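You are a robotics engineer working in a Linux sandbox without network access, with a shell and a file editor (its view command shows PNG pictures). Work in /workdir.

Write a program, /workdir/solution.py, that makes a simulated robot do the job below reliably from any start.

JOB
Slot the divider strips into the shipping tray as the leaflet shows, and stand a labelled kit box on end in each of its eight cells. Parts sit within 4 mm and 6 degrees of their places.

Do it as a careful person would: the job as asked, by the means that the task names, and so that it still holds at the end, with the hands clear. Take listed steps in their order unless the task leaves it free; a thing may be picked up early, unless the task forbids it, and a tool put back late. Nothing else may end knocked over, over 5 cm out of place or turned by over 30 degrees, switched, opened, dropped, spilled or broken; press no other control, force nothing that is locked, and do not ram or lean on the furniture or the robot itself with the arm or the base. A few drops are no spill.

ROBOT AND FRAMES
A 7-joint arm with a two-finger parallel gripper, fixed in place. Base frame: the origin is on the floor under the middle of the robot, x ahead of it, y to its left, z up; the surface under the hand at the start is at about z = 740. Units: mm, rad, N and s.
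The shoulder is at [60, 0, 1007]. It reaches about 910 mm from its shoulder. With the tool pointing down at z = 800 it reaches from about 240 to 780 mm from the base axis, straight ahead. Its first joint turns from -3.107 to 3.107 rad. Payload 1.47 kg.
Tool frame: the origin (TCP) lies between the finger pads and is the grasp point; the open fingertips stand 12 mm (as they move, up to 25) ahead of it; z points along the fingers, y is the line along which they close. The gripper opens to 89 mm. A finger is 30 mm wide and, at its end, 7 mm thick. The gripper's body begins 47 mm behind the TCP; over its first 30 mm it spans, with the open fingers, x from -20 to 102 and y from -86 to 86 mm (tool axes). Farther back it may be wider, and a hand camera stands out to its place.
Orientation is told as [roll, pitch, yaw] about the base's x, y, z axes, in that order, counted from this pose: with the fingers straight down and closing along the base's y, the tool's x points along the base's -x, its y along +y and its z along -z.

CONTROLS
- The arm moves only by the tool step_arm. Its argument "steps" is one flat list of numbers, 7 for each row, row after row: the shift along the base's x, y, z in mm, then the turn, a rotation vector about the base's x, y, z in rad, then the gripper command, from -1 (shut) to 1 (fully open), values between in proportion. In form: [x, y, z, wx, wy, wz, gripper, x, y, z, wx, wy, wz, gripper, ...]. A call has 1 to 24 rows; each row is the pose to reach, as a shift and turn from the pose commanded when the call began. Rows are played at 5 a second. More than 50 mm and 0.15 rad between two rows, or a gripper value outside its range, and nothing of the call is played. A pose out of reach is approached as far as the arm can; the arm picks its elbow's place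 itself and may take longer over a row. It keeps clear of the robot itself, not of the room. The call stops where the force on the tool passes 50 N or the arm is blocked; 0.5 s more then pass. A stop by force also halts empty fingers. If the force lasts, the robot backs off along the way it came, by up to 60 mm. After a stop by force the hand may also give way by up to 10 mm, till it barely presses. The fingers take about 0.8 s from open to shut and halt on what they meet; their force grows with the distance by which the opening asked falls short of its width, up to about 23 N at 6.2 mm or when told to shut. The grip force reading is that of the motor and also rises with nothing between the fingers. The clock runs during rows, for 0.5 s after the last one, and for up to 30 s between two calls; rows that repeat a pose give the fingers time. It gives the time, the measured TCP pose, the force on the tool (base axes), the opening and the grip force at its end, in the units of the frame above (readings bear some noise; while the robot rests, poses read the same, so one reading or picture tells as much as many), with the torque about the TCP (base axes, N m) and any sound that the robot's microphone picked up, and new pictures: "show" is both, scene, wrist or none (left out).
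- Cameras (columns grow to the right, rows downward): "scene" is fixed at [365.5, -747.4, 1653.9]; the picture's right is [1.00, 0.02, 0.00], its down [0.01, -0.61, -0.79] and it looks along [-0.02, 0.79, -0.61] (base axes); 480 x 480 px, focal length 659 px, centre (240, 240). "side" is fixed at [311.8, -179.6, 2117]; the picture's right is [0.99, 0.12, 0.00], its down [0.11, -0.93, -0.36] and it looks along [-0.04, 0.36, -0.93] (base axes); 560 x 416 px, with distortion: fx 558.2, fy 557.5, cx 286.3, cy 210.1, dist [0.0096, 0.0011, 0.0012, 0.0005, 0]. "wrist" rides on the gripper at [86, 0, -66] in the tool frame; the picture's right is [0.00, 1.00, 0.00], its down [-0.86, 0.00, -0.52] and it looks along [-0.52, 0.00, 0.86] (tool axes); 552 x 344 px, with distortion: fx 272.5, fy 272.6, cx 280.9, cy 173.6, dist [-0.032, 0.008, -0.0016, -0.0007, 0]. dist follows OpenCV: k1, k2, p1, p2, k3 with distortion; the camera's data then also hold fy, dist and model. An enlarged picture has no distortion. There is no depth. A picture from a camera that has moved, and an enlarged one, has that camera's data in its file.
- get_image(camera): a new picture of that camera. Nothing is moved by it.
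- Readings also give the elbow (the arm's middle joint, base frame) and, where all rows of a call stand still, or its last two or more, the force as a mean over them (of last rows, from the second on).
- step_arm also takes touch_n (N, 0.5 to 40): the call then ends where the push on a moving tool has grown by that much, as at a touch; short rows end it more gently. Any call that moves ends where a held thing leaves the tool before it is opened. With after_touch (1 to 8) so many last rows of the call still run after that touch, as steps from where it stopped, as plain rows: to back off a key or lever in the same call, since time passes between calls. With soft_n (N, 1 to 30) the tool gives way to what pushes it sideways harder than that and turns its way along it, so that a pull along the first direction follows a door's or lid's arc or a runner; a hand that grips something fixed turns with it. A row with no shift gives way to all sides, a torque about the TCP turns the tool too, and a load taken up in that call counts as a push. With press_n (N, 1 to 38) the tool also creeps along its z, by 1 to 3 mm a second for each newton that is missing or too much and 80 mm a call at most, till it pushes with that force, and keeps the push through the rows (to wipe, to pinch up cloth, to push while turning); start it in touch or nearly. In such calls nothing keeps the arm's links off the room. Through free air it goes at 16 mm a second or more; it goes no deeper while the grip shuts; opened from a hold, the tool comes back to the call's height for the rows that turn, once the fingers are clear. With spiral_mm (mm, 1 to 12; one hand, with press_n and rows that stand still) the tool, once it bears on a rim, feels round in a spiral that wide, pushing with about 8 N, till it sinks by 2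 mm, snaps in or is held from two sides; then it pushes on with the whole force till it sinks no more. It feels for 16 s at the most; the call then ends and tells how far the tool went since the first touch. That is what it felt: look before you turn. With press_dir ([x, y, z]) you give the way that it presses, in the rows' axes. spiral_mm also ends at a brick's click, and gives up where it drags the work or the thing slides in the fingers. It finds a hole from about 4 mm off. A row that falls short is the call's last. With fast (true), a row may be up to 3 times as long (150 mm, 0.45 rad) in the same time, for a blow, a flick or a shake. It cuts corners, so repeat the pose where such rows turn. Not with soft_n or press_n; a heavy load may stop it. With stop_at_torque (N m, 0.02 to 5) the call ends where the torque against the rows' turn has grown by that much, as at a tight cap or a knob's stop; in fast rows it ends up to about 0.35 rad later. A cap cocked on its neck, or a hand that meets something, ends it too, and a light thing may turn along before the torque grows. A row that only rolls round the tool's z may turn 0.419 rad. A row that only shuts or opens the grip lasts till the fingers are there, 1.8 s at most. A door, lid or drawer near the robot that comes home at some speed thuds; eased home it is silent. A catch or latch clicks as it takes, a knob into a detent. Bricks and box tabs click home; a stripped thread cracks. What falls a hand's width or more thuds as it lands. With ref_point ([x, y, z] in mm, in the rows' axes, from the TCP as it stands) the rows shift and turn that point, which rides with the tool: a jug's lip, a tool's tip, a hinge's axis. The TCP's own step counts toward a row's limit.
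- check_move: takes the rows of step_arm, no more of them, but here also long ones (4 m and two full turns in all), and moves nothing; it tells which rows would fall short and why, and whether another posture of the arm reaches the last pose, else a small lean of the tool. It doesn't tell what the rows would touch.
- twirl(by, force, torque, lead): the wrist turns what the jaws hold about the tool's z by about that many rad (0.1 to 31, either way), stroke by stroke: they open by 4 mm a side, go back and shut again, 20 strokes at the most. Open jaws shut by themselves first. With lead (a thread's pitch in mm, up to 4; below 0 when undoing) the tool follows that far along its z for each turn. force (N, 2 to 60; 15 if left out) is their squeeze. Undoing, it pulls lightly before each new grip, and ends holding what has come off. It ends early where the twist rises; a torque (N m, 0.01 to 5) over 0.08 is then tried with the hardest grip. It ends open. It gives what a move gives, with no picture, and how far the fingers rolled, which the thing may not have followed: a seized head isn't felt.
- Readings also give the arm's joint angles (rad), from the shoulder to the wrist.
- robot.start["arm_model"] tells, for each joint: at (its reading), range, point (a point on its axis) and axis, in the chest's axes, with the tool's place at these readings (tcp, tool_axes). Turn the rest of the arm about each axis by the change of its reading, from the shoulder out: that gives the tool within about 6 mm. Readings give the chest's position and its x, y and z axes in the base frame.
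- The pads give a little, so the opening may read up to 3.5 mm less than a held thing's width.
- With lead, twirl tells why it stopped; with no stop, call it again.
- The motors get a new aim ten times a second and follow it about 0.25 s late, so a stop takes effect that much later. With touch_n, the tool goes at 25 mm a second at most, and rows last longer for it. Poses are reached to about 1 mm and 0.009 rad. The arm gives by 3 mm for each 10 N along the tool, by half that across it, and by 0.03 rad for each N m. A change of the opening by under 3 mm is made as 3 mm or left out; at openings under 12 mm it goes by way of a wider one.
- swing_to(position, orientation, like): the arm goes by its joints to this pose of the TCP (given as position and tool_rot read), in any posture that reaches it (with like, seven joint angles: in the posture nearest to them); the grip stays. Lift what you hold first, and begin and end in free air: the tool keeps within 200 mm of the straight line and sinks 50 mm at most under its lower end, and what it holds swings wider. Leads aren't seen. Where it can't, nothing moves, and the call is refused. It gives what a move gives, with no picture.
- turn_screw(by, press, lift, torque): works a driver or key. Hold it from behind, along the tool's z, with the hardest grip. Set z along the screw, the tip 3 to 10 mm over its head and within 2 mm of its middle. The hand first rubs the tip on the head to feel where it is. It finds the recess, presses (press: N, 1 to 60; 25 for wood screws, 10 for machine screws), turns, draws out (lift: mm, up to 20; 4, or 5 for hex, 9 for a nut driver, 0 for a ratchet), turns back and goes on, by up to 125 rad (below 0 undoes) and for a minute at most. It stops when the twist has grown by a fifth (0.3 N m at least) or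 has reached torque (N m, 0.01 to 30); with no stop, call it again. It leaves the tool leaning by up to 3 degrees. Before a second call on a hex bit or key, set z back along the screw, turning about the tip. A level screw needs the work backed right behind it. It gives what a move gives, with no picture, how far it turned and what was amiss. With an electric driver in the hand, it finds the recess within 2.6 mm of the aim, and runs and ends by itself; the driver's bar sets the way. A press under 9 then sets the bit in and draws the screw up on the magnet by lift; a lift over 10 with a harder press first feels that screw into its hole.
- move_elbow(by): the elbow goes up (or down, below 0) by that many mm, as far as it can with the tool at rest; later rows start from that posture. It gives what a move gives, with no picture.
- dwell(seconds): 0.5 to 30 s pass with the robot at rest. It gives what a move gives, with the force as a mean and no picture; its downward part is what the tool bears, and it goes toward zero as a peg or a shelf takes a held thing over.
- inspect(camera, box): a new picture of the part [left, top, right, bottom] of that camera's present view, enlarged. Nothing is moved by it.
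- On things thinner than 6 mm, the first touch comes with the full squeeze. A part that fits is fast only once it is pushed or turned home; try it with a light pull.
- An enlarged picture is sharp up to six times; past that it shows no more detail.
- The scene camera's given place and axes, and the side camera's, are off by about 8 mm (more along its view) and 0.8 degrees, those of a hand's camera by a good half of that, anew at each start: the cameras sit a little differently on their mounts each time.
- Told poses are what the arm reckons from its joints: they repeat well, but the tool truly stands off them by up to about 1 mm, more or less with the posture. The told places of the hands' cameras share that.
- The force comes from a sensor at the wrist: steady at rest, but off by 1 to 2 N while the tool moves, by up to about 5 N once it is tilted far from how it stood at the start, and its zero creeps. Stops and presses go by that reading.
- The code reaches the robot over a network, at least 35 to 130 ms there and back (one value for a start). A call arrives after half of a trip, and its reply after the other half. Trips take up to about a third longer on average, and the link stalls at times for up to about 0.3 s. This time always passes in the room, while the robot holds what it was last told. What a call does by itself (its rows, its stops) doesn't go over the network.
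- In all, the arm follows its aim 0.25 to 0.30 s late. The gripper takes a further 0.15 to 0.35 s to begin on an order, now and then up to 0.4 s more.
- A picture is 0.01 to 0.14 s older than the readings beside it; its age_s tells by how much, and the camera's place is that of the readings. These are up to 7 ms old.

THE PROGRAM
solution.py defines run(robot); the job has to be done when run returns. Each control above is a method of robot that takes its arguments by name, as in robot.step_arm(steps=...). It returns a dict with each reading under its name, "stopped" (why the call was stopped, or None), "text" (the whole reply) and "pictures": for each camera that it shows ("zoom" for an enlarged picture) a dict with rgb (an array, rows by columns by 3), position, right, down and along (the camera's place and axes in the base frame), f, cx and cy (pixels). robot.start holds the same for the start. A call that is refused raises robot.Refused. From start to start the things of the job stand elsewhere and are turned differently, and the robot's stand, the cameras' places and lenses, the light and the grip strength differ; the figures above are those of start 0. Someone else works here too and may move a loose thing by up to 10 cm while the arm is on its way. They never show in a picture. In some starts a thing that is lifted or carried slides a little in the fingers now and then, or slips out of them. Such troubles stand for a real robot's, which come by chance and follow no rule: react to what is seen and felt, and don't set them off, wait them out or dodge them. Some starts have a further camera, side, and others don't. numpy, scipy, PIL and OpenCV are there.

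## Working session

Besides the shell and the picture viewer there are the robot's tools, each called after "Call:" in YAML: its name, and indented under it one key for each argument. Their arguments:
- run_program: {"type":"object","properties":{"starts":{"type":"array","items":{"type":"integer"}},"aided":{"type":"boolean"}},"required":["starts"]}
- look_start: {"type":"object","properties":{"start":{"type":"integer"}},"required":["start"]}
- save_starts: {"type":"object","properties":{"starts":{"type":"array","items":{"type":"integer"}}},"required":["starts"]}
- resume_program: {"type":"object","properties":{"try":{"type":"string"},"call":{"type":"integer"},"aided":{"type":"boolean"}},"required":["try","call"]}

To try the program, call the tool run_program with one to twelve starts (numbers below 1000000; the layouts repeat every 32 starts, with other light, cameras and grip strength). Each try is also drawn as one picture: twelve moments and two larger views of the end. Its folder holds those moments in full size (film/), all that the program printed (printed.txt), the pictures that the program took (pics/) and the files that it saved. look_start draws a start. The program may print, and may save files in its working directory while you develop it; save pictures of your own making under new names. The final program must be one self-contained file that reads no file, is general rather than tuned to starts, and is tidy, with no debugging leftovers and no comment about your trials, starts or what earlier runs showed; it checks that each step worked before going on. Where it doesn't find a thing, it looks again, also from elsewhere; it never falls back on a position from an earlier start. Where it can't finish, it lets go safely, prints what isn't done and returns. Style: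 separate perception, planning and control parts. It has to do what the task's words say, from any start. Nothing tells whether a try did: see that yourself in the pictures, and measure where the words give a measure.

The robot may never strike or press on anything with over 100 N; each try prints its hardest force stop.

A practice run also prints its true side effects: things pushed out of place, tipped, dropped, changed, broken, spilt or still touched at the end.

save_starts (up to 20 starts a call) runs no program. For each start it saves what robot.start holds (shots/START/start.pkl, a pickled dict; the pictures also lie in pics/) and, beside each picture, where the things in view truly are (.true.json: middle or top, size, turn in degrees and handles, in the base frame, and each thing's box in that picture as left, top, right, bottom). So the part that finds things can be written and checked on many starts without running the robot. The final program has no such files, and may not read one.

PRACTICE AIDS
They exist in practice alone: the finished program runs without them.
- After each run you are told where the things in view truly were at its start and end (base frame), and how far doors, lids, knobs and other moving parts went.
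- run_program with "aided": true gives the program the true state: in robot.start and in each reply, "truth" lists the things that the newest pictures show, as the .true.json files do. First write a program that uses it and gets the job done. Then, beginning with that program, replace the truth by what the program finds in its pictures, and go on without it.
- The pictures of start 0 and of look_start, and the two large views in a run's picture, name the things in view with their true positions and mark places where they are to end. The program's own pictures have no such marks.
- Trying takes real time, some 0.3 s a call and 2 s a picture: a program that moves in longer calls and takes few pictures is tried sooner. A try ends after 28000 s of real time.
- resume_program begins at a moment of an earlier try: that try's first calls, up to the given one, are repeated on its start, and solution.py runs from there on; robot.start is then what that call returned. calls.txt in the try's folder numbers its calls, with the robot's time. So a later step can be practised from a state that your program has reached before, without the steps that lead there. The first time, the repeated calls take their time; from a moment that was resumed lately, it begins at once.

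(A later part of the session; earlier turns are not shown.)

```bash
cd /workdir && sed -n 520,1060p solution.py
```

```text
        limit = np.array(self.rgb.shape[1::-1]) - 1 - border
        seen = (depth > 20) & (pixels > border).all(axis=-1) & (pixels < limit).all(axis=-1)
        for block in (*self.screens, *blocks):
            seen[seen] = ~block.hides(points[seen], self.camera[:3, 3])
        return seen

    def channel(self, weights):
        """A mix of the colours, scaled so that it doesn't depend on the exposure."""
        if weights not in self._channels:
            level = np.percentile(self.rgb[::4, ::4].mean(axis=2), 80) + 5
            self._channels[weights] = self.rgb @ np.float32(weights) / np.float32(level)
        return self._channels[weights]

    def edges(self, weights):
        if weights not in self._edges:
            self._edges[weights] = EdgeMap(self, weights)
        return self._edges[weights]


def sample(image, pixels):
    """The image's values at an array of pixels with two leading axes."""
    pixels = pixels.astype(np.float32)
    return cv2.remap(image, pixels[..., 0], pixels[..., 1], cv2.INTER_LINEAR,
                     borderMode=cv2.BORDER_REPLICATE)


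class Scan:
    """How much a picture looks like a model's edges along short lines across each of them."""

    STEP = 0.5        # pixels between samples
    CONTRAST = 0.03   # change of brightness per pixel that counts as half an edge

    def __init__(self, view, model, frame, reach, blocks=()):
        self.view = view
        points = apply(frame, model.points)
        own = [block.grown(-0.3).at(frame) for block in model.opaque]
        shown = np.sum(model.facing * (apply(inverse(frame), view.camera[:3, 3]) - model.points), axis=1) >= 0
        self.index = np.flatnonzero(shown & view.sees(points, [*own, *blocks]))
        if not len(self.index):
            return
        points, axes = points[self.index], frame[:3, :3]
        self.pixels, depth = view.project(points)
        self.scale = view.focal / depth

        def motion(shift):
            return (view.project(points + 0.01 * shift)[0] - self.pixels) / 0.01

        run = motion(model.tangents[self.index] @ axes.T)
        normal = unit(run[:, ::-1] * [1, -1])
        across = np.sum(motion(model.across[self.index] @ axes.T) * normal, axis=1)
        self.normal = normal * np.where(across < 0, -1, 1)[:, None]
        moves = [*axes.T, *(np.cross(axis, points - frame[:3, 3]) for axis in axes.T)]
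        self.slope = np.column_stack([np.sum(motion(m / 50) * 50 * self.normal, axis=1) for m in moves])
        widths, self.weights = model.widths[self.index], np.float32(model.weights[self.index])
        half_width = np.where(widths > 0, np.hypot(widths * self.scale + np.abs(across), 2.0) / 2, 0)
        self.middle = int(np.clip(reach * np.median(self.scale), 4, 120) / self.STEP)
        self.response = self._respond(view.channel(model.channel), run * min(model.spacing, 4) / 3,
                                      half_width, model.kinds[self.index] != EITHER)

    def _respond(self, image, run, half_width, signed):
        pad = int(half_width.max() / self.STEP) + 8
        offsets = np.arange(-self.middle - pad, self.middle + pad + 1) * self.STEP
        line = self.pixels[:, None] + offsets[:, None] * self.normal[:, None]
        profile = np.mean([sample(image, line + k * run[:, None]) for k in (-1, -0.5, 0, 0.5, 1)], axis=0)
        rise = ndimage.gaussian_filter1d(profile, 0.8 / self.STEP, axis=1, order=1) / self.STEP
        rise[~signed] = np.abs(rise[~signed])
        columns, rows = np.meshgrid(np.arange(pad, len(offsets) - pad), np.arange(len(rise)))
        shift = half_width[:, None] / self.STEP
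        up = np.maximum(sample(rise, np.dstack([columns - shift, rows])), 0)
        down = np.maximum(-sample(rise, np.dstack([columns + shift, rows])), 0)
        strength = np.where(shift > 0, np.sqrt(up * down), up)
        return strength / (strength + self.CONTRAST)

    def scores(self, steps, slack):
        """The summed response for each of many small moves of the model."""
        size = 2 * int(slack * np.median(self.scale) / self.STEP) + 1
        spread = ndimage.maximum_filter1d(self.response ** 2, size, axis=1)
        spread = np.pad(ndimage.uniform_filter1d(spread, size, axis=1), ((0, 0), (1, 1)))
        totals = []
        for some in np.array_split(np.float32(steps), len(steps) // 2000 + 1):
            columns = np.rint(np.float32(self.slope / self.STEP) @ some.T).astype(np.int32)
            columns = np.clip(columns + self.middle + 1, 0, spread.shape[1] - 1)
            totals.append(self.weights @ np.take_along_axis(spread, columns, axis=1))
        return np.concatenate(totals)

    def peaks(self, window):
        """For each point, the offset (pixels) and strength of the best edge near it."""
        r = self.response
        offsets = (np.arange(r.shape[1]) - self.middle) * self.STEP
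        is_peak = np.pad((r[:, 1:-1] > r[:, :-2]) & (r[:, 1:-1] >= r[:, 2:]), ((0, 0), (1, 1)))
        best = np.argmax(r ** 2 * is_peak * np.exp(-0.5 * (offsets / window[:, None]) ** 2), axis=1)
        best, rows = np.clip(best, 1, r.shape[1] - 2), np.arange(len(r))
        before, top, after = r[rows, best - 1], r[rows, best], r[rows, best + 1]
        fine = np.clip(0.5 * (before - after) / np.minimum(before - 2 * top + after, -1e-6), -1, 1)
        return offsets[best] + fine * self.STEP, top * is_peak[rows, best]


class Fit:
    """A model's pose, with the share and number of its visible points that the pictures confirm.

    `doubt` is how far (mm) the model could shift before the pictures would speak against it.
    """

    def __init__(self, model, frame, support=0.0, count=0, doubt=np.inf, matches=()):
        self.model, self.frame, self.support, self.count = model, frame, support, count
        self.doubt, self.matches = doubt, matches
        self.merit = count * (support - 0.25)

    def holds(self, support=0.5, doubt=1.5):
        return self.support >= support and self.count >= 25 and self.doubt <= doubt


def freedom(shifts, degrees, about=np.eye(4)):
    """The ways a model may move, one a row: along and round the axes of a pose in its own frame."""
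    pivot, axes = about[:3, 3], about[:3, :3].T
    rows = [[*(shift * axis), 0, 0, 0] for shift, axis in zip(shifts, axes) if shift]
    rows += [np.r_[np.cross(pivot, axis), axis] * angle * DEG for angle, axis in zip(degrees, axes) if angle]
    return np.array(rows)


def on_the_level(frame, shift, degrees):
    """The freedom of a thing that can only slide and turn on what it rests on."""
    return freedom((shift, shift, 0), (0, 0, degrees), pose(axes=frame[:3, :3].T))


def scans_of(views, model, frame, reach, blocks):
    scans = [Scan(view, piece, frame, reach, blocks) for view in views for piece in model.pieces]
    return [scan for scan in scans if len(scan.index)]


def search_pose(views, model, frame, ways, grain, blocks=()):
    """Tries a grid of poses, `grain` mm apart and within `ways` of the given one; gives the best."""
    travel = np.linalg.norm(ways[:, None, :3] + np.cross(ways[:, None, 3:], model.points), axis=2).max(axis=1)
    scans = scans_of(views, model, frame, np.linalg.norm(travel) + grain, blocks)
    if not scans:
        return frame
    ticks = [np.arange(-count, count + 1) / max(count, 1) for count in np.int32(travel / grain)]
    shares = np.stack(np.meshgrid(*ticks), axis=-1).reshape(-1, len(ways))
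    total = sum(scan.scores(shares @ ways, grain / 2) for scan in scans)
    return nudged(frame, shares[np.argmax(total * (1 - 0.01 * np.linalg.norm(shares, axis=1)))] @ ways)


def refine_pose(views, model, frame, ways, blocks=(), windows=(1.5, 1.0, 0.6, 0.4, 0.4)):
    """Draws the model onto the nearest edges."""
    moved = np.zeros(len(ways))
    for window in windows:
        scans = scans_of(views, model, frame, 3 * window, blocks)
        if not scans:
            return Fit(model, frame)
        gates = [np.hypot(window * scan.scale, 0.9) for scan in scans]
        found = [scan.peaks(gate) for scan, gate in zip(scans, gates)]
        offset, strength = (np.concatenate(column) for column in zip(*found))
        gate, slope = np.concatenate(gates), np.vstack([scan.slope for scan in scans]) @ ways.T
        weight = np.concatenate([scan.weights for scan in scans])
        weight = weight * strength ** 2 / (1 + (offset / gate) ** 2) ** 2 / gate ** 2
        stiffness = slope.T @ (slope * weight[:, None]) + np.eye(len(ways))
        step = np.linalg.solve(stiffness, slope.T @ (weight * offset) - moved)
        frame, moved = nudged(frame, step @ ways), moved + step
    level_shifts = (frame[:3, :3] @ ways[:, :3].T)[:2]
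    doubt = np.sqrt(np.trace(level_shifts @ np.linalg.solve(stiffness, level_shifts.T)))
    matches = []
    for scan, limit, (shift, power) in zip(scans, gates, found):
        good = (np.abs(shift) < limit) & (power > 0.3)
        pixels = scan.pixels + scan.normal * shift[:, None]
        matches.append((scan.view, scan.index[good], pixels[good], scan.normal[good]))
    count = sum(len(match[1]) for match in matches)
    return Fit(model, frame, count / len(offset), count, doubt, matches)


def fit_pose(views, model, frame, ways, blocks=(), grain=1.5):
    return refine_pose(views, model, search_pose(views, model, frame, ways, grain, blocks), ways, blocks)


def adjust_mount(views, tray):
    """Corrects the views' mount so that they agree on the tray. Gives its pose, or None if too few show it well."""
    matches = []
    for view in views:
        rough = search_pose([view], TRAY, tray, freedom((16, 16, 12), (0, 0, 2)), 2.0)
        fit = refine_pose([view], TRAY, rough, freedom((9, 9, 9), (1, 1, 2)))
        if fit.support > 0.5 and fit.count > 100:
            matches += fit.matches
    if len(matches) < 3:
        return None
    start = views[0].mount

    def unpack(values):
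        return nudged(start, values[:6]), nudged(tray, [*values[6:9], 0, 0, values[9]])

    def errors(values):
        mount, frame = unpack(values)
        wobbles = values[10:].reshape(-1, 6)
        parts = [mount[:3, 3] / [5, 5, 8], rotvec_of(mount) / (0.6 * DEG), [(frame[2, 3] - TABLE) / 0.7],
                 (wobbles / [0.4, 0.4, 0.4, 0.001, 0.001, 0.001]).ravel()]
        for (view, index, pixels, normal), wobble in zip(matches, wobbles):
            view.mount = nudged(mount, wobble)
            seen = view.project(apply(frame, TRAY.points[index]))[0]
            parts.append(np.sum((seen - pixels) * normal, axis=1))
        return np.concatenate(parts)

    result = least_squares(errors, np.zeros(10 + 6 * len(matches)), x_scale="jac")
    mount, frame = unpack(result.x)
    for view in views:
        view.mount = mount
    return frame


def calibrate_mount(views, tray):
    """Finds how the hand's camera sits on its mount from several views of the tray.

    Gives the mount and the tray's pose, or None if the views don't agree on them.
    """
    for _ in range(2):
        tray = None if tray is None else adjust_mount(views, tray)
    if tray is not None and refine_pose(views, TRAY, tray, on_the_level(tray, 2, 1)).holds(0.68):
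        return views[0].mount, tray
    for view in views:
        view.mount = np.eye(4)
    return None


def calibrate_fixed(views, things):
    """The move that takes a fixed camera from its told pose to its true one, or None; the first view is a wide one."""
    group, camera = Group(things), views[0].told
    middle = pose(group.points.mean(axis=0), camera[:3, :3])
    frame = search_pose(views[:1], group, np.eye(4), freedom((75, 75, 0), (0, 0, 2.5), middle), 4.0)
    frame = search_pose(views, group, frame, freedom((5, 5, 30), (0, 0, 0.7), middle), 2.0)
    fit = refine_pose(views, group, frame, freedom((8, 8, 14), (1, 1, 1), middle), (), (3, 2, 1.5, 1, 0.6, 0.4, 0.4))
    return inverse(fit.frame) if fit.support > 0.6 and fit.count > 400 else None


# ======================================================================================
# Perception: finding parts whose place isn't known
# ======================================================================================

class EdgeMap:
    """A picture's straight edges, and for each direction a half-size map of its edges and bright lines."""

    DIRECTIONS = 16
    CHANCE = 0.3   # a response that speaks neither for nor against a guess

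    def __init__(self, view, channel):
        self.view = view
        image = view.channel(channel)
        lines = cv2.createLineSegmentDetector().detect(np.uint8(np.clip(image * 140, 0, 255)))[0]
        lines = np.zeros((0, 2, 2)) if lines is None else lines.reshape(-1, 2, 2)
        self.lines = lines[np.linalg.norm(lines[:, 1] - lines[:, 0], axis=1) > 16]
        dy, dx = (ndimage.gaussian_filter(image, 0.9, order=order) for order in ((1, 0), (0, 1)))
        slope, way = np.hypot(dx, dy), np.arctan2(dy, dx)
        angles = np.arange(self.DIRECTIONS, dtype=np.float32) * np.float32(2 * np.pi / self.DIRECTIONS)
        edges = [slope / (slope + Scan.CONTRAST) * (np.cos(way - angle) > 0.95) for angle in angles]
        near = [cv2.warpAffine(edge, np.float32([[1, 0, 1.5 * np.cos(angle)], [0, 1, 1.5 * np.sin(angle)]]),
                               image.shape[::-1]) for edge, angle in zip(edges, angles)]
        half = self.DIRECTIONS // 2
        kinds = [edges, np.maximum(edges, np.roll(edges, half, axis=0)),
                 np.sqrt(np.multiply(near, np.roll(near, half, axis=0)))]
        shown = view.open_pixels()[::2, ::2]
        self.maps = np.array([[np.int8((cv2.blur(cv2.dilate(layer, np.ones((5, 5))), (3, 3))[::2, ::2] - self.CHANCE)
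                                       * 100 * shown) for layer in kind] for kind in kinds])

    def score(self, model, chosen, frames):
        """How much the picture speaks for each of many poses, going by the chosen model points."""
        local = np.float32(inverse(self.view.camera) @ frames)
        x, y, depth = np.moveaxis(local[:, :3, :3] @ np.float32(model.points[chosen].T) + local[:, :3, 3:], 1, 0)
        depth = np.maximum(depth, 1)
        x, y = x / depth, y / depth

        def in_picture(vectors):
            turned = local[:, :3, :3] @ np.float32(vectors[chosen].T)
            return turned[:, 0] - x * turned[:, 2], turned[:, 1] - y * turned[:, 2]

        (run_x, run_y), (in_x, in_y) = in_picture(model.tangents), in_picture(model.across)
        normal = np.arctan2(-run_x, run_y) + np.float32(np.pi) * (run_y * in_x < run_x * in_y)
        way = np.rint(normal * (self.DIRECTIONS / 2 / np.pi)).astype(int) % self.DIRECTIONS
        rows, columns = (np.clip(np.rint((value * self.view.focal + centre) / 2), 0, size - 1).astype(int)
                         for value, centre, size in zip((y, x), self.view.centre[::-1], self.maps.shape[2:]))
        eyes = -np.einsum("nij,ni->nj", local[:, :3, :3], local[:, :3, 3])
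        shown = eyes @ model.facing[chosen].T >= np.sum(model.facing * model.points, axis=1)[chosen]
        return (self.maps[model.kinds[chosen], way, rows, columns] * shown).sum(axis=1) / (100 * len(chosen))


def seen_from_above(model, frame, points):
    """Which of the model's points lie on its upper side."""
    above = apply(frame, points) + 10 * Z
    hidden = np.zeros(len(above), bool)
    for block in model.opaque:
        hidden |= block.grown(9).at(frame).hides(above, frame[:3, 3] + 1e5 * Z)
    return ~hidden


def level_guesses(edge_map, model, attitude):
    """Poses that lay a level edge of the model, turned and shifted on the level, on a line of the picture."""
    guesses = []
    upper = seen_from_above(model, attitude, np.mean(model.straights, axis=1))
    for start, end in apply(attitude, model.straights)[upper]:
        if abs(end[2] - start[2]) > 1:
            continue
        length = np.linalg.norm(end - start)
        lines = edge_map.view.on_level(edge_map.lines, start[2])
        lines = np.concatenate([lines, lines[:, ::-1]])
        runs = lines[:, 1] - lines[:, 0]
        lack = length - np.linalg.norm(runs, axis=1)
        keep = (lack > -25) & (lack < 0.7 * length)
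        yaws = np.arctan2(runs[keep, 1], runs[keep, 0]) - np.arctan2(*(end - start)[1::-1])
        moves = np.tile(np.eye(4), (len(yaws), 1, 1))
        moves[:, :2, :2] = np.moveaxis([[np.cos(yaws), -np.sin(yaws)], [np.sin(yaws), np.cos(yaws)]], 2, 0)
        for share in (-0.5, 0, 0.5):
            middles = lines[keep].mean(axis=1) + share * lack[keep, None] * unit(runs[keep])
            moves[:, :3, 3] = middles - moves[:, :3, :3] @ ((start + end) / 2)
            guesses.append(moves @ attitude)
    return np.concatenate(guesses)


def best_guesses(views, model, guesses, chosen, count):
    """The best of many guessed poses, no two of them alike."""
    chosen = chosen[::len(chosen) // 90 + 1]
    scores = np.zeros(len(guesses))
    for view, first in itertools.product(views, range(0, len(guesses), 4000)):
        scores[first:first + 4000] += view.edges(model.channel).score(model, chosen, guesses[first:first + 4000])
    corners = guesses[:, :3, :3] @ model.hull.corners().T + guesses[:, :3, 3:]
    best = []
    while len(best) < count and np.any(scores > 0):
        k = np.argmax(scores)
        best.append(guesses[k])
        scores[np.linalg.norm(corners - corners[k], axis=1).max(axis=1) < 14] = 0
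    return best


def find_resting(views, model, attitude, count, blocks=(), wanted=None):
    """Fits of a model that rests in a known attitude at a known height, best first.

    `wanted` tells for an array of middles which of them are of interest.
    """
    guesses = np.concatenate([level_guesses(view.edges(model.channel), model, attitude) for view in views])
    if wanted:
        guesses = guesses[wanted((guesses @ model.hull.frame)[:, :3, 3])]
    upper = np.flatnonzero(seen_from_above(model, attitude, model.points))
    fits = [fit_pose(views, model, guess, on_the_level(guess, 8, 4), blocks, 2.0)
            for guess in best_guesses(views, model, guesses, upper, count)]
    return sorted(fits, key=lambda fit: -fit.merit)


def spot_tray(views):
    """The best fit of the tray in any one view; this needs no calibration. Its sides are of nearly one length."""
    fits = [fit_pose([view], TRAY, rough.frame @ level_pose(0, 0, 0, yaw), freedom((14, 14, 18), (0, 0, 1)), grain=2.0)
            for view in views for rough in find_resting([view], TRAY, pose(TABLE * Z), 3) for yaw in (0, np.pi / 2)]
    return max(fits, key=lambda fit: fit.merit, default=Fit(TRAY, np.eye(4)))


def crossed_lines(first, second):
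    """End points of the lines in space that could account for an edge in each of two pictures."""
    eye, other_eye = first.view.camera[:3, 3], second.view.camera[:3, 3]
    rays, other_rays = first.view.rays(first.lines), second.view.rays(second.lines)
    planes = unit(np.cross(other_rays[:, 0], other_rays[:, 1]))
    depths = (planes @ (other_eye - eye))[:, None] / (np.einsum("nkd,md->nmk", rays, planes) + 1e-9)
    ends = eye + depths[..., None] * rays[:, None]
    runs = second.lines[:, 1] - second.lines[:, 0]
    shares = np.einsum("nmkd,md->nmk", second.view.project(ends)[0] - second.lines[:, :1],
                       runs / np.sum(runs ** 2, axis=1, keepdims=True))
    overlap = np.ptp(np.clip(shares, 0, 1), axis=2) / np.maximum(np.ptp(shares, axis=2), 1)
    lengths = np.linalg.norm(ends[:, :, 1] - ends[:, :, 0], axis=2)
    low = ((ends[..., 2] > TABLE - 5) & (ends[..., 2] < TABLE + 270)).all(axis=2)
    return ends[low & (overlap > 0.35) & (lengths > 35) & (lengths < 225)]


def lines_in_space(views, channel, known, count):
    """The straight edges that most views agree on, less those of the known blocks."""
    maps = [view.edges(channel) for view in views]
    lines = np.concatenate([crossed_lines(a, b) for a, b in itertools.combinations(maps, 2)])
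    for block in known:
        lines = lines[block.distance(0.8 * lines + 0.2 * lines[:, ::-1]).max(axis=1) > 3]
    ruler = Model("line", (1, 0, 0), channel, 0.1)
    ruler.add(EITHER, [0 * X, X])
    frames = np.zeros((len(lines), 4, 4))
    frames[:, :3, 0], frames[:, :3, 3], frames[:, 3, 3] = lines[:, 1] - lines[:, 0], lines[:, 0], 1
    votes = np.array([edges.score(ruler, np.arange(10), frames) * edges.view.sees(lines.mean(axis=1), known)
                      for edges in maps])
    scores = votes.sum(axis=0) / (np.sum(votes != 0, axis=0) + 3) * np.linalg.norm(frames[:, :3, 0], axis=1) ** 0.3
    best = []
    while len(best) < count and np.any(scores > 0):
        start, end = lines[np.argmax(scores)]
        best.append((start, end))
        scores[np.linalg.norm(np.cross(lines - start, unit(end - start)), axis=2).max(axis=1) < 5] = 0
    return best


def spun_guesses(model, line):
    """Poses that lay an edge of the model on a line in space, turned about it in small steps."""
    def along(start, end):
        return pose((start + end) / 2, turn(swing_between(X, end - start + 1e-6 * Y)))

    spins = np.array([along(*line) @ pose(axes=turn(X * angle * DEG)) for angle in range(0, 360, 5)])
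    guesses = [np.zeros((0, 4, 4))]
    for start, end in model.straights:
        lack = np.linalg.norm(end - start) - np.linalg.norm(line[1] - line[0])
        if -25 < lack < 0.6 * np.linalg.norm(end - start):
            slides = 4 * np.unique(np.round(lack / 8 * np.array([-1, 0, 1])))
            for slide, way in itertools.product(slides, (np.eye(4), HALF_TURN)):
                guesses.append(spins @ (pose(slide * X) @ way @ inverse(along(start, end))))
    return np.concatenate(guesses)


def fit_freely(views, model, frame, blocks, shift=6, degrees=4):
    """Fits a model that may be off a little in any way."""
    middle = model.hull.frame
    for ways in (freedom([shift] * 3, (0, degrees, 0), middle), freedom((0, shift, 0), (degrees, 0, degrees), middle)):
        frame = search_pose(views, model, frame, ways, 2.0, blocks)
    ways = freedom([shift] * 3, [degrees] * 3, middle)
    return refine_pose(views, model, frame, ways, blocks, (2.5, 1.5, 1.0, 0.6, 0.4))


def mark_score(views, model, frame, blocks):
    """How well the model's marks show where they would be at this pose; one that doesn't show counts against it."""
    total = 0.0
    for view, mark in itertools.product(views, model.marks):
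        points = apply(frame, np.array([mark.bright, mark.dark])[:, None] + np.outer(np.linspace(-1, 1, 7), mark.run))
        frontal = unit(view.camera[:3, 3] - points[0, 3]) @ frame[:3, :3] @ mark.facing
        seen = view.sees(points, blocks).all(axis=0)
        if frontal > 0.25 and seen.sum() > 2:
            bright, dark = sample(view.channel(mark.channel), view.project(points[:, seen])[0]).mean(axis=1)
            total += frontal * seen.mean() * (np.clip(bright - dark, -0.3, 0.3) - 0.04)
    return total


def flipped(model, frame, axis):
    """The pose after half a turn about the part's middle."""
    return frame @ turned_about(np.eye(4), model.hull.frame[:3, 3], np.pi * axis)


def right_way_up(views, model, frame, blocks, doubt=0.0):
    """The pose, turned over if the part's marks speak for that by more than the doubt."""
    other = flipped(model, frame, Y)
    return other if mark_score(views, model, other, blocks) > mark_score(views, model, frame, blocks) + doubt else frame


def fit_any_way(views, model, frame, blocks, doubt=0.0):
    """Fits a part whose outline is known: its edges tell its front from its back, its marks its top from its foot."""
    fit = max((fit_freely(views, model, flipped(model, frame, axis), blocks, 4, 2) for axis in (0 * Z, Z)),
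              key=lambda fit: fit.merit)
    return fit_freely(views, model, right_way_up(views, model, fit.frame, blocks, doubt), blocks, 4, 2)


def find_lying(views, model, blocks, wanted):
    """The best of the wanted fits of a model in any attitude, apart from the known blocks."""
    lines = lines_in_space(views, model.channel, blocks, 30)
    guesses = np.concatenate([spun_guesses(model, line) for line in lines] + [np.zeros((0, 4, 4))])
    corners = np.swapaxes(guesses[:, :3, :3] @ model.hull.corners().T + guesses[:, :3, 3:], 1, 2)
    keep = corners[..., 2].min(axis=1) > TABLE - 10
    for block in blocks:
        keep[keep] = block.distance(corners[keep].mean(axis=1)) > model.hull.half[1] - 6
    fits = [fit_freely(views, model, guess, blocks)
            for guess in best_guesses(views, model, guesses[keep], np.arange(len(model.points)), 10)]
    best = max(filter(wanted, fits), key=lambda fit: fit.merit, default=Fit(model, np.eye(4)))
    return fit_any_way(views, model, best.frame, blocks)


# ======================================================================================
# Perception: what stands where
# ======================================================================================

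def facing_the_robot(tray):
    """Of the tray's two like poses, the one whose front (-y) is toward the robot."""
    return tray if tray[:3, 1] @ (tray[:3, 3] - SHOULDER) > 0 else tray @ HALF_TURN


def like_poses(model, frame):
    """The poses that are as good as this one: a strip may be turned end for end."""
    return [frame] if model is BOX else [frame, frame @ HALF_TURN]


def is_like(thing, other):
    """Whether two things are of one kind and at about one pose."""
    return thing.model is other.model and any(is_near(frame, other.frame, 8, 6)
                                              for frame in like_poses(thing.model, thing.frame))


def is_notched(views, frame, blocks):
    """Whether a strip's top edge is broken by slots, as the white one's is."""
    along = np.add.outer((-PITCH, 0, PITCH), np.arange(-16, 16.1, 0.5))
    points = apply(frame, along[..., None] * X + WHITE.size[2] * Z)
    lines = np.vstack([sample(view.channel(GREY), view.project(points)[0])[view.sees(points, blocks).all(axis=1)]
                       for view in views])
    dips = ndimage.uniform_filter1d(lines, 9, axis=1).min(axis=1) / np.percentile(lines, 70, axis=1)
    return len(dips) > 0 and np.median(dips) < 0.83


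def apart_from_each_other(fits, count, support):
    """The things of the best fits, no two of them in one place."""
    things = []
    for fit in sorted(fits, key=lambda fit: -fit.merit):
        thing = Thing(fit.model, fit.frame)
        if fit.holds(support) and not any(thing.overlaps(other) for other in things):
            things.append(thing)
    return things[:count]


class Scene:
    """The tray, the parts seated in it, the loose parts, and the things to keep clear of."""

    def __init__(self, tray):
        self.tray = Thing(TRAY, tray)
        self.seated = []     # the places that are filled
        self.loose = []
        self.fixtures = {}   # the leaflet and the strip holder, by model
        self.table = None    # the outline of as much of the table top as was seen

    def target(self, place):
        return self.tray.frame @ place.frame

    def others(self, but=None):
        return [thing for thing in (*self.loose, *self.fixtures.values()) if thing is not but]

    def mark(self, place, seated):
        self.seated = [other for other in self.seated if other is not place] + ([place] if seated else [])
        self.tray.model = tray_model(self.seated)

    def blocks(self, but=None):
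        """Everything solid, less one thing."""
        tray = [] if but is self.tray else [block.at(self.tray.frame) for block in self.tray.model.opaque]
        return tray + [thing.block for thing in self.others(but)]

    def lacking(self, model):
        """How many parts of this kind are neither seated nor in sight."""
        known = sum(thing.model is model for thing in (*self.seated, *self.loose))
        return sum(place.model is model for place in PLACES) - known

    def confirm(self, thing, views, ways, support=0.5):
        """Tells whether a thing is near where it is thought to be, and corrects its pose if so."""
        fit = fit_pose(views, thing.model, thing.frame, ways, self.blocks(but=thing))
        if fit.holds(support):
            thing.frame = fit.frame
        return fit.holds(support)

    def gone(self, view, but=None):
        """The loose parts that the view should show and doesn't."""
        missed = []
        for part in self.loose:
            blocks = self.blocks(but=part)
            top = apply(part.frame, part.model.points[seen_from_above(part.model, part.frame, part.model.points)])
            if part is not but and view.sees(top, blocks).mean() > 0.7:
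                fit = fit_pose([view], part.model, part.frame, on_the_level(part.frame, 4, 2), blocks)
                if fit.support < 0.33:
```

```bash
cd /workdir && sed -n 1060,1560p solution.py
```

```text
                if fit.support < 0.33:
                    missed.append(part)
        return missed

    def find_tray(self, views):
        """Finds the tray anew, with what is seated in it."""
        old = self.tray.frame
        blocks = [thing.block for thing in self.others()]
        guesses = [min(like_poses(TRAY, rough.frame), key=lambda frame: apart(frame, old)[1])
                   for rough in find_resting(views, TRAY, pose(TABLE * Z), 6, blocks)]
        fit = max((fit_pose(views, self.tray.model, guess, on_the_level(guess, 6, 2), blocks)
                   for guess in (old, *guesses)), key=lambda fit: fit.merit)
        if fit.holds() and fit.count > 80:
            self.tray.frame = fit.frame
        return self.tray.frame is fit.frame

    def find_table(self, views):
        """Takes for the table what has the colour that is seen round the tray."""
        ticks = np.arange(-750, 751, 10.0)
        cells = self.tray.frame[:3, 3] + np.stack(np.meshgrid(ticks, ticks, 0), axis=-1)[:, :, 0]
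        hues = np.array([unit(sample(view.rgb, view.project(cells)[0])) for view in views])
        seen = np.array([view.sees(cells, self.blocks()) for view in views])
        gap = self.tray.block.distance(cells)
        alike = np.linalg.norm(hues - np.median(hues[seen & (gap > 5) & (gap < 60)], axis=0), axis=-1) < 0.07
        patches = ndimage.label(ndimage.binary_opening(2 * np.sum(alike & seen, axis=0) > seen.sum(axis=0)))[0]
        bare = np.isin(patches, patches[(gap < 60) & (patches > 0)])
        feet = np.vstack([thing.block.corners() for thing in (self.tray, *self.loose) if thing.upright])
        self.table = ConvexHull(np.vstack([cells[bare], feet[feet[:, 2] < TABLE + 3]])[:, :2])

    def find_fixture(self, model, views):
        """Printed lines and slots can be taken for a thing's ends, so poses along the best ones are tried too."""
        old = self.fixtures.get(model)
        blocks = self.blocks(but=old)
        others = [self.tray] + [thing for thing in self.fixtures.values() if thing is not old]
        fits = find_resting(views, model, pose(TABLE * Z), 16, blocks, self._off(others))
        shifts = np.array([pose(shift * X) for shift in np.arange(-0.6 * model.size[0], 0.6 * model.size[0], 3)])
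        for rough in filter(None, [*fits[:2], old]):
            fits += [fit_pose(views, model, guess, on_the_level(guess, 8, 4), blocks, 2.0)
                     for guess in best_guesses(views, model, rough.frame @ shifts, np.arange(len(model.points)), 2)]
        fit = max((fit for fit in fits if fit.holds(0.6, 5.0)), key=lambda fit: fit.merit, default=None)
        if fit:
            self.fixtures[model] = Thing(model, fit.frame)

    @staticmethod
    def _off(things):
        """A test for points that are neither in nor under the things."""
        return lambda points: ~np.any([thing.block.hides(points, thing.middle + 1e5 * Z)
                                       | thing.block.hides(points, thing.middle - 1e5 * Z) for thing in things], axis=0)

    def _standing_boxes(self, views):
        fits = find_resting(views, BOX, pose(TABLE * Z), 8 + 4 * self.lacking(BOX), self.blocks(),
                            self._off([self.tray, *self.others()]))
        return apart_from_each_other(fits, self.lacking(BOX), 0.45)

    def _standing_strips(self, views):
        wanted = self._off([self.tray, *self.others(but=self.fixtures.get(HOLDER))])
        fits = [fit for model in (WHITE, BEIGE) if self.lacking(model)
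                for fit in find_resting(views, model, pose((TABLE + FLOOR) * Z), 30, self.blocks(), wanted)]
        strips = apart_from_each_other(fits, self.lacking(WHITE) + self.lacking(BEIGE), 0.5)
        for strip in strips:
            strip.model = WHITE if is_notched(views, strip.frame, self.blocks()) else BEIGE
            if self.lacking(strip.model) and self.confirm(strip, views, freedom((18, 2, 0), (0, 0, 1))):
                yield strip

    def _is_new(self, fit, support=0.3):
        """Whether a fit shows a part that isn't known yet."""
        part = Thing(fit.model, fit.frame)
        if not fit.holds(support) or any(part.overlaps(other, gap=-1.0) for other in self.loose):
            return False
        points = apply(fit.frame, fit.model.points[np.concatenate([match[1] for match in fit.matches])])
        known = [Thing(place.model, self.target(place)) for place in self.seated] + self.others()
        return np.mean(np.any([thing.block.distance(points) < 2 for thing in known], axis=0)) < 0.5

    def _add(self, fit, support=0.55):
        """Takes up a part that was fitted in any attitude, if the fit is good."""
        good = self._is_new(fit, support)
        if good:
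            self.loose.append(Thing(fit.model, fit.frame))
        return good

    def _find_standing(self, views):
        """Finds the parts that stand upright outside the tray."""
        self.loose = []
        if self.lacking(BOX):
            self.loose += self._standing_boxes(views)
        for strip in self._standing_strips(views):
            self.loose.append(strip)

    def _find_again(self, views, before):
        """Looks for the parts that are still missing near where they were before; they may be partly hidden."""
        for old in sorted(before, key=lambda part: -part.middle[2]):
            if self.lacking(old.model) and not any(old.overlaps(part, gap=-1.0) for part in self.loose):
                rough = search_pose(views, old.model, old.frame, on_the_level(old.frame, 20, 6), 3.0, self.blocks())
                if old.model is not BOX:
                    rough = right_way_up(views, old.model, rough, self.blocks(), doubt=0.3)
                self._add(fit_freely(views, old.model, rough, self.blocks(), 3, 1), 0.5 if old.model is BOX else 0.6)

    def _find_fallen(self, views, before):
        """Looks closer at the standing parts that are not where they were before, and for the rest in any attitude."""
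        for part in [part for part in self.loose if not any(is_like(part, old) for old in before)]:
            self.loose.remove(part)
            self._add(fit_any_way(views, part.model, part.frame, self.blocks(), doubt=0.1))
        self._find_again(views, before)
        for model, support in ((WHITE, 0.68), (BEIGE, 0.68), (BOX, 0.55)):
            while self.lacking(model) and self._add(find_lying(views, model, self.blocks(), self._is_new), support):
                self._find_again(views, before)

    def survey(self, views, before):
        """Finds everything but the tray anew. `before` lists the loose parts as they were last known, if they were."""
        for place in PLACES:
            if place not in self.seated and self.is_seated(place, self.fit_at(place, views)):
                self.mark(place, seated=True)
        self.find_fixture(LEAFLET, views)
        self._find_standing(views)
        if before is not None:
            self._find_fallen(views, before)
        self.find_fixture(HOLDER, views)
        self.find_table(views)

    def fit_at(self, place, views):
        """Fits a part where it should sit in the tray, or somewhat above."""
        target = Thing(place.model, self.target(place))
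        blocks = [block for block in self.blocks() if np.any(block.half != target.block.half)
                  or np.linalg.norm(block.frame[:3, 3] - target.middle) > 15]
        top = pose(Z * place.model.size[2])
        rough = search_pose(views, place.model, target.frame, freedom((8, 8, 10), (0, 0, 2), top), 1.5, blocks)
        fit = refine_pose(views, place.model, rough, freedom((8, 8, 10), (2, 4, 3), top), blocks)
        return fit

    def miss(self, place, fit):
        """The shift that would bring a part's middle to that of its place."""
        return ((self.target(place) - fit.frame) @ place.model.hull.frame)[:3, 3]

    def is_seated(self, place, fit):
        miss = self.miss(place, fit)
        return (fit.holds() and np.linalg.norm(miss[:2]) < 5.0 and abs(miss[2]) < 3.7
                and apart(fit.frame, self.target(place))[1] < 4.5 * DEG)


# ======================================================================================
# Planning: routes
# ======================================================================================

def within_reach(tool, pivot=None):
    """The tool pose, leaned outward about the pivot as far as is needed to reach it."""
    pivot = apply(tool, 40 * Z) if pivot is None else pivot
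    axis = unit(np.cross(pivot - SHOULDER, Z))
    for angle in np.arange(0, 50, 0.5) * DEG:
        leaned = turned_about(tool, pivot, axis * angle)
        if spare_reach(leaned) > 0:
            break
    return leaned


def raised(tool, by):
    return within_reach(shifted(tool, by * Z))


def way_up(tool, height):
    """Tool poses that lift the hand off the work and then bring it upright at a height."""
    rise = max(height - tool[2, 3], 0)
    clear = raised(tool, min(rise, 50 if lean_of(tool) > 40 * DEG else 150))
    top = raised(pose(tool[:3, 3], pointing_down(lean_and_heading(tool)[1])), rise)
    return sweep(tool, clear) + sweep(clear, top)


def sweep(start, goal, inward=0.0):
    """Tool poses from start to goal round the arm's first axis, wound the way the last joint allows."""
    ends = []
    for tool in (start, goal):
        lean, heading = lean_and_heading(tool)
        angle = bearing(tool[:3, 3])
        wound = angle + twist(tool)
        ends.append([angle, radius(tool[:3, 3]), tool[2, 3], wound + wrap(heading - wound), *lean])
    count = int(max(apart(start, goal)[0] / 12, abs(ends[1][3] - ends[0][3]) / 0.08)) + 2
    values = np.linspace(*ends, count)
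    values[:, 1] -= inward * np.sin(np.linspace(0, np.pi, count))
    return [within_reach(pose(polar(*value[:3]), turn(value[4:]) @ pointing_down(value[3])))
            for value in values[1:-1]] + [goal]


def gaps(points, frames, blocks, most):
    """For each block nearby, its distance (up to `most`) from points that are carried through these poses."""
    cloud = np.concatenate([apply(frame, points) for frame in frames])
    low, high = cloud.min(axis=0), cloud.max(axis=0)
    for block in blocks:
        middle, extent = block.frame[:3, 3], np.abs(block.frame[:3, :3]) @ block.half + abs(most)
        if np.all((middle + extent > low) & (middle - extent < high)):
            near = cloud[cloud[:, 2] < middle[2] + extent[2]]
            yield block.distance(near[(np.abs(near - middle) < extent).all(axis=1)]).min(initial=most)


def clearance(points, frames, blocks, most):
    return min(gaps(points, frames, blocks, most), default=most)


def is_clear(points, frames, blocks, margin):
    return all(gap >= margin for gap in gaps(points, frames, blocks, margin))


def plan_route(start, goal, points, blocks, margin):
    """Legs from start to goal: up, across at the lowest height that keeps the margin, and down."""
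    best, widest = None, 4.0
    for rise, inward in itertools.product((0, 15, 30, 45, 60, 80, 100, 125, 150, 175, 220, 280), (0, 50, 110)):
        height = goal[2, 3] + rise
        first, last = raised(start, max(height - start[2, 3], 0)), raised(goal, rise)
        across = sweep(first, last, inward)
        room = clearance(points, [first, *across], blocks, margin)
        if room > widest + 1 or room >= margin:
            best, widest = [sweep(start, first), across, sweep(last, goal)], room
        if room >= margin:
            break
    return best


def view_pose(camera_on_tool, point, distance, twisted, pitch):
    """The tool pose that has the point a little above the picture's middle, clear of the fingers."""
    axes = pointing_down(bearing(point) + twisted) @ turn(Y * pitch)
    camera = pose(axes=axes) @ camera_on_tool
    return within_reach(pose(point - apply(camera, (0, -0.09 * distance, distance)), axes), point)


def lifting_spot(scene, part):
    """Where a part is best lifted: beside the tray, away from the table's edges and well within reach."""
    side = np.sign(apply(inverse(scene.tray.frame), part.middle)[0])
    return apply(scene.tray.frame, (205 * side, 15, part.model.size[2] / 2))


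def low_way(scene, box, tool):
    """Tool poses that carry a held box just over the table toward its lifting spot, as far as the way is clear."""
    way = (lifting_spot(scene, box) - box.middle) * (1, 1, 0)
    points = np.vstack([hand_points(BOX.size[1]), apply(inverse(tool) @ box.frame, BOX.skin)])
    blocks = scene.blocks(but=box)
    margin = max(clearance(points, [tool], blocks, 12.0) - 1, 3.0)
    steps = []
    for distance in np.arange(10, np.linalg.norm(way), 10):
        step = shifted(tool, distance * unit(way))
        if spare_reach(step) <= 0 or not is_clear(points, [step], blocks, margin):
            break
        steps.append(step)
    return steps


# ======================================================================================
# Planning: grips, and how parts go into the tray
# ======================================================================================

class Grip:
    """A way to take a part: tool poses in its frame, the last of them where the fingers shut.

    A grip takes the part by its faces, unless it has a `depth`: then it takes a strip by its long
    edges and reaches that far past its upper face.
    """

    def __init__(self, approach, opening, cost, depth=None):
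        self.approach, self.opening, self.cost, self.depth = approach, opening, cost, depth
        self.tool, self.hold = approach[-1], inverse(approach[-1])


@functools.lru_cache
def top_grips(model):
    """Grips on a standing part, square ones cheapest; the others are for where the arm has to lean.

    A strip is taken off its middle: there the fingers miss the strip that crosses it, and the camera
    sees its near end. Where another one leans on it, only its very edge is free.
    """
    offset, bite = {BOX: (0.0, 32.0), WHITE: (27.0, 36.0), BEIGE: (34.0, 36.0)}[model]
    kinds = [(16, 0, 0, 0), (9, 0, 0, 6), (9, 0, 12, 30), (9, 2.5, 0, 40), (9, -2.5, 0, 40)]
    if model is not BOX:
        kinds.append((16, 0, 26, 45))
    grips = []
    for side, pitch, skew in itertools.product((1, -1), range(-28, 29, 4), range(-24, 25, 2)):
        for gap, aside, less, cost in kinds:
            height = model.size[2] - bite + less + fingertips(model.size[1])
            square = pose((side * offset, aside, height), pointing_down(0 if side > 0 else np.pi))
            tool = turned_about(square, apply(square, 15 * Z), (skew * X + pitch * Y) * DEG)
            grips.append(Grip([shifted(tool, 40 * Z), tool], model.size[1] + gap + abs(skew) // 4 * 2,
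                              cost + abs(pitch) + 2 * abs(skew) + 10 * (skew != 0)))
    return grips


@functools.lru_cache
def rim_grips(model):
    """Grips from all round a part's rim."""
    along = (-16, -8, 0, 8, 16) if model is BOX else (-95, -45, 45, 95)
    up = (40, 58, 75, 92, 110, 128) if model is BOX else (10, 30, 58, 78)
    grips = []
    for x, z, pitch, heading in itertools.product(along, up, range(-180, 180, 15), (0, np.pi)):
        tool = pose((x, 0, z), turn(pitch * DEG * Y) @ pointing_down(heading)) @ inverse(PADS)
        if is_clear(model.skin, [inverse(tool)], body_blocks(0), 6.0):
            cost = np.hypot(x, z - model.size[2] / 2) / 4 + abs(pitch) / 2 + 4 * (x * tool[0, 0] < 0)
            approach = [tool @ pose(-back * Z) for back in (70, 35, 0)]
            grips += [Grip(approach, model.size[1] + gap, cost + extra) for gap, extra in ((22, 0), (11, 12))]
    return grips


@functools.lru_cache
def edge_grips(model):
    """Grips on a strip that lies flat. It only just fits into the open hand, so one finger goes down
    beside it first and pushes it a little, and then the other one is swung down."""
    grips = []
    half_width, thickness = model.size[2] / 2, model.size[1]
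    for face, heading, side, x in itertools.product((1, -1), (0, np.pi), (1, -1), (0, -20, 20, -45, 45, -70, 70)):
        underside = model.hull.frame @ pose(x * X, turn(face * np.pi / 2 * X)) @ pose(-thickness / 2 * Z)
        for depth, cost in ((16, 0), (10, 8), (1, 45)):
            level = pose((thickness - depth + fingertips(FULL_OPENING)) * Z, pointing_down(heading))
            rolled = turned_about(level, -side * half_width * Y, side * np.arcsin((depth + 8) / FULL_OPENING) * X)
            steps = ((rolled, -4, 45), (rolled, -4, 0), (rolled, 1, 0), (level, 4 + 4 * (depth < thickness), 0))
            grip = Grip([underside @ shifted(tool, (0, side * y, z)) for tool, y, z in steps],
                        FULL_OPENING, 60 + cost + abs(x) * 0.7, depth)
            grip.hold = inverse(underside @ level)
            grips.append(grip)
    return grips


def bite_of(model, hold):
    """How far the fingertips reach over the top edge of a held part."""
    return model.size[2] - apply(inverse(hold), fingertips(model.size[1]) * Z)[2]


def is_balanced(model, frame, hold, leeway=0.0):
    """Whether a part that is held so at this pose hangs under the pads; else a box's weight turns it between them."""
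    lever = (frame @ (inverse(hold) @ PADS - model.hull.frame))[:2, 3]
    return model is not BOX or np.linalg.norm(lever) < 19 + leeway + 14 * fit_for_tray(model, hold)


def can_lower(model, frame, hold, leeway=0.0):
    """Whether a part that is held so can be put down at this pose, given room."""
    most_lean = leeway + (77 if model is BOX else 94)
    return lean_of(frame @ inverse(hold)) < most_lean * DEG and is_balanced(model, frame, hold, leeway)


def fit_for_tray(model, hold):
    """Whether a part that is held so can be put into the tray: flat between the pads, and by its top edge."""
    offset, bite = abs(inverse(hold)[0, 3]), bite_of(model, hold)
    if model is BOX:
        return abs(hold[2, 1]) < 2 * DEG and lean_of(hold) < 18 * DEG and 17 < bite < 45
    return lean_of(hold) < 36 * DEG and 6 < bite < 50 and (18 if model is BEIGE else 0) < offset < 70


def placing_pose(model, target, hold, tray):
    """The pose in which a held part is best brought to the target, and what speaks against it.

    The camera sees the tray best from outside its rim.
    """
    options = []
    for frame in like_poses(model, target):
        tool = frame @ inverse(hold)
        inward = tool[:3, 0] @ (tray[:3, 3] - target[:3, 3]) > 20
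        awkward = abs(twist(tool)) > TWIST_LIMIT or spare_reach(shifted(tool, 100 * Z)) < 0
        options.append((frame, 5 * inward + abs(twist(tool)) + 100 * awkward))
    return min(options, key=lambda option: option[1])


def entry_height(scene, place):
    """How far above its place a part is when it enters, and when it is clear of all that is in the tray."""
    tops = [TRAY_SIZE[2]] + [other.block.corners()[:, 2].max() for other in scene.seated]
    return max(top for top in tops if top < BOX.size[2]) - place.frame[2, 3], max(tops) - place.frame[2, 3]


def release_offset(scene, place, hold):
    """Where to let go, from the place (tray's axes): beside a seated box only the fingertips have room."""
    sides = [np.sign(other.frame[1, 3] - place.frame[1, 3]) for other in scene.seated
             if other.model is place.model is BOX and apart(other.frame, place.frame)[0] < 1.1 * PITCH]
    if not sides:
        return -2.0 * Z
    return np.array([0, -0.5 * sum(sides), bite_of(BOX, hold) + 16 * abs(hold[0, 2]) - 6.5])


# ======================================================================================
# Planning: what to do next
# ======================================================================================

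Take = collections.namedtuple("Take", "part grip")
Roll = collections.namedtuple("Roll", "part hinge tool")    # tips a flat box up about the x axis of `hinge`
Slide = collections.namedtuple("Slide", "part path")        # draws a part along under the shut fingers


class Room:
    """The free space round a part."""

    def __init__(self, scene, part):
        self.scene, self.part = scene, part
        self.things = scene.blocks(but=part)
        self.gap = clearance(part.model.skin, [part.frame], self.things, 5.0)
        floor = Block(shifted(scene.tray.frame, FLOOR / 2 * Z), (*TRAY.hull.half[:2], FLOOR / 2))
        self.blocks = [Block.between((-2000, -2000, 0), (2000, 2000, TABLE)), floor, *self.things]
        outline = scene.table.points[scene.table.vertices]
        self.bounds = ConvexHull(np.vstack([outline, outline + (SHOULDER - scene.tray.middle)[:2]]))

    def admits(self, tools, opening, margin=2.0):
        """Whether the hand can come down from above to the first of the tool poses and go through the rest."""
        if not is_clear(hand_points(opening), tools[-1:], self.blocks, margin):
            return False
        postures = [Posture(tool) for tool in tools]
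        if not all(posture.easy for posture in postures):
            return False
        spines = np.vstack([posture.spine for posture in postures])
        low = np.vstack([apply(tool, hand_points(opening)) for tool in tools])
        descent = [shifted(tools[0], rise * Z) for rise in (30, 60, 100, 150)]
        return (depth_inside(self.bounds, low[low[:, 2] < TABLE + 300]).min() > -25
                and is_clear(spines, [np.eye(4)], self.blocks, 65.0)
                and is_clear(hand_points(opening), descent + tools, self.blocks, margin))

    def has_space(self, frames):
        """Whether the part would be clear of other things at these poses, or about as clear as it is now."""
        return is_clear(self.part.model.skin, frames, self.things, self.gap - 1.5)

    def bears(self, frame, inset):
        """Whether the part's middle would be that far from the table's edges."""
        return depth_inside(self.scene.table, Thing(self.part.model, frame).middle) > inset


def standing_grips(room, place):
    """The grips at the top of a standing part that the arm reaches and that have room, with their costs, best first."""
    part, scene, options = room.part, room.scene, []
    for grip in top_grips(part.model):
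        tool = part.frame @ grip.tool
        if min(spare_reach(tool), spare_reach(shifted(tool, 25 * Z))) > 1 and abs(twist(tool)) < TWIST_LIMIT:
            placing = placing_pose(part.model, scene.target(place), grip.hold, scene.tray.frame)[1]
            options.append((grip.cost + placing + 0.5 * abs(twist(tool)), grip))
    for cost, grip in sorted(options, key=lambda option: option[0])[:900]:
        if is_clear(hand_points(grip.opening), part.frame @ grip.approach, room.things, 2.0):
            yield cost, grip


def open_grips(room, frame, grips):
    """Those of the grips that the hand gets to if the part is at this pose, best first."""
    leans = [lean_of(frame @ grip.tool) / DEG for grip in grips]
    for lean, grip in sorted(zip(leans, grips), key=lambda option: option[1].cost + option[0] ** 2 / 180):
        if (lean < 94 and is_balanced(room.part.model, frame, grip.hold)
                and room.admits(list(frame @ grip.approach), grip.opening, 1.5 if grip.depth else 3.0)):
            yield grip


def all_grips(model):
    return rim_grips(model) + ([] if model is BOX else edge_grips(model))


def clear_spots(room):
    """Points on the table that are well within reach; roomy ones first, then those near the part."""
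    start, blocks = room.part.middle, [room.scene.tray.block, *room.things]
    spots = [np.r_[start[:2] + shift, TABLE] for shift in itertools.product(range(-600, 601, 50), repeat=2)]
    return sorted((spot for spot in spots if 400 < radius(spot) < 660 and room.bears(pose(spot), 85)),
                  key=lambda spot: np.linalg.norm(spot - start) - 4 * clearance([spot], [np.eye(4)], blocks, 150.0))


def box_rests(room, attitudes):
    """Poses for a box on a clear part of the table."""
    start, blocks = room.part.middle, [room.scene.tray.block, *room.things]
    facing = yaw_of(room.part.frame[:, 1:]) - np.pi / 2
    for spot, yaw, attitude in itertools.product(clear_spots(room), sorted(range(-150, 181, 30), key=abs), attitudes):
        frame = level_pose(*spot, facing + bearing(spot) - bearing(start) + yaw * DEG) @ attitude
        if is_clear(BOX.skin, [frame], blocks, 22.0):
            yield frame


def strip_rests(room, grips):
    """Poses for a strip across the top of a standing box, from where it can be taken with one of the grips."""
    model = room.part.model
    flat = pose((0, model.size[2] / 2 - 6, BOX.size[2] + model.size[1] / 2), turn(np.pi / 2 * X))
    boxes = [box for box in room.scene.loose if box.model is BOX and box.upright]
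    for yaw, box in itertools.product(sorted(range(0, 360, 15), key=lambda yaw: abs(np.sin(2 * yaw * DEG))), boxes):
        frame = box.frame @ level_pose(0, 0, 0, yaw * DEG) @ flat
        if is_clear(model.skin, [shifted(frame, 12 * Z)], room.things, 9.0) and any(open_grips(room, frame, grips)):
            yield from like_poses(model, frame)


def rests_of(room):
    """Lists of poses in which a part can be put down for a better grip, those nearest to the goal first.

    A box is turned by a quarter at a time: from its head to a side, and from there to its foot. A strip is best laid
    with its top edge toward the hand, or else so that it can be taken by both edges and turned round.
    """
    model = room.part.model
    if model is not BOX:
        by_top = [grip for grip in rim_grips(model) if fit_for_tray(model, grip.hold) and lean_of(grip.hold) < 20 * DEG]
        for grips, count in ((by_top, 30), ([grip for grip in edge_grips(model) if grip.cost < 75], 200)):
            yield list(itertools.islice(strip_rests(room, grips), count))
        return
    stages = [[pose(BOX.size[axis] / 2 * Z, turn(angle * DEG * Y)) @ inverse(BOX.hull.frame) for angle in angles]
              for axis, angles in ((2, [0]), (0, [90, -90]), (2, [180]))]
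    yield list(box_rests(room, stages[0]))
    for better, attitudes in zip(stages, stages[1:]):
        grips = [grip for grip, frame in itertools.product(rim_grips(BOX), better) if can_lower(BOX, frame, grip.hold)
                 and apply(frame @ grip.tool, hand_points(grip.opening))[:, 2].min() > 3]
        rests = (rest for rest in box_rests(room, attitudes) if any(open_grips(room, rest, grips)))
        yield list(itertools.islice(rests, 40))


def way_out(tool):
    """The shift that takes the opened fingers off a part."""
    return 45 * Z if abs(tool[2, 1]) < 0.5 else -60 * tool[:3, 2]


def choose_rest(room, rests, hold, opening, leeway=0.0):
    """The first of the rests to which a part that is held so can be brought, or None.

    The fingertips may land a little before a strip does.
    """
    slack = leeway + (2 if room.part.model is BOX else 9)
```

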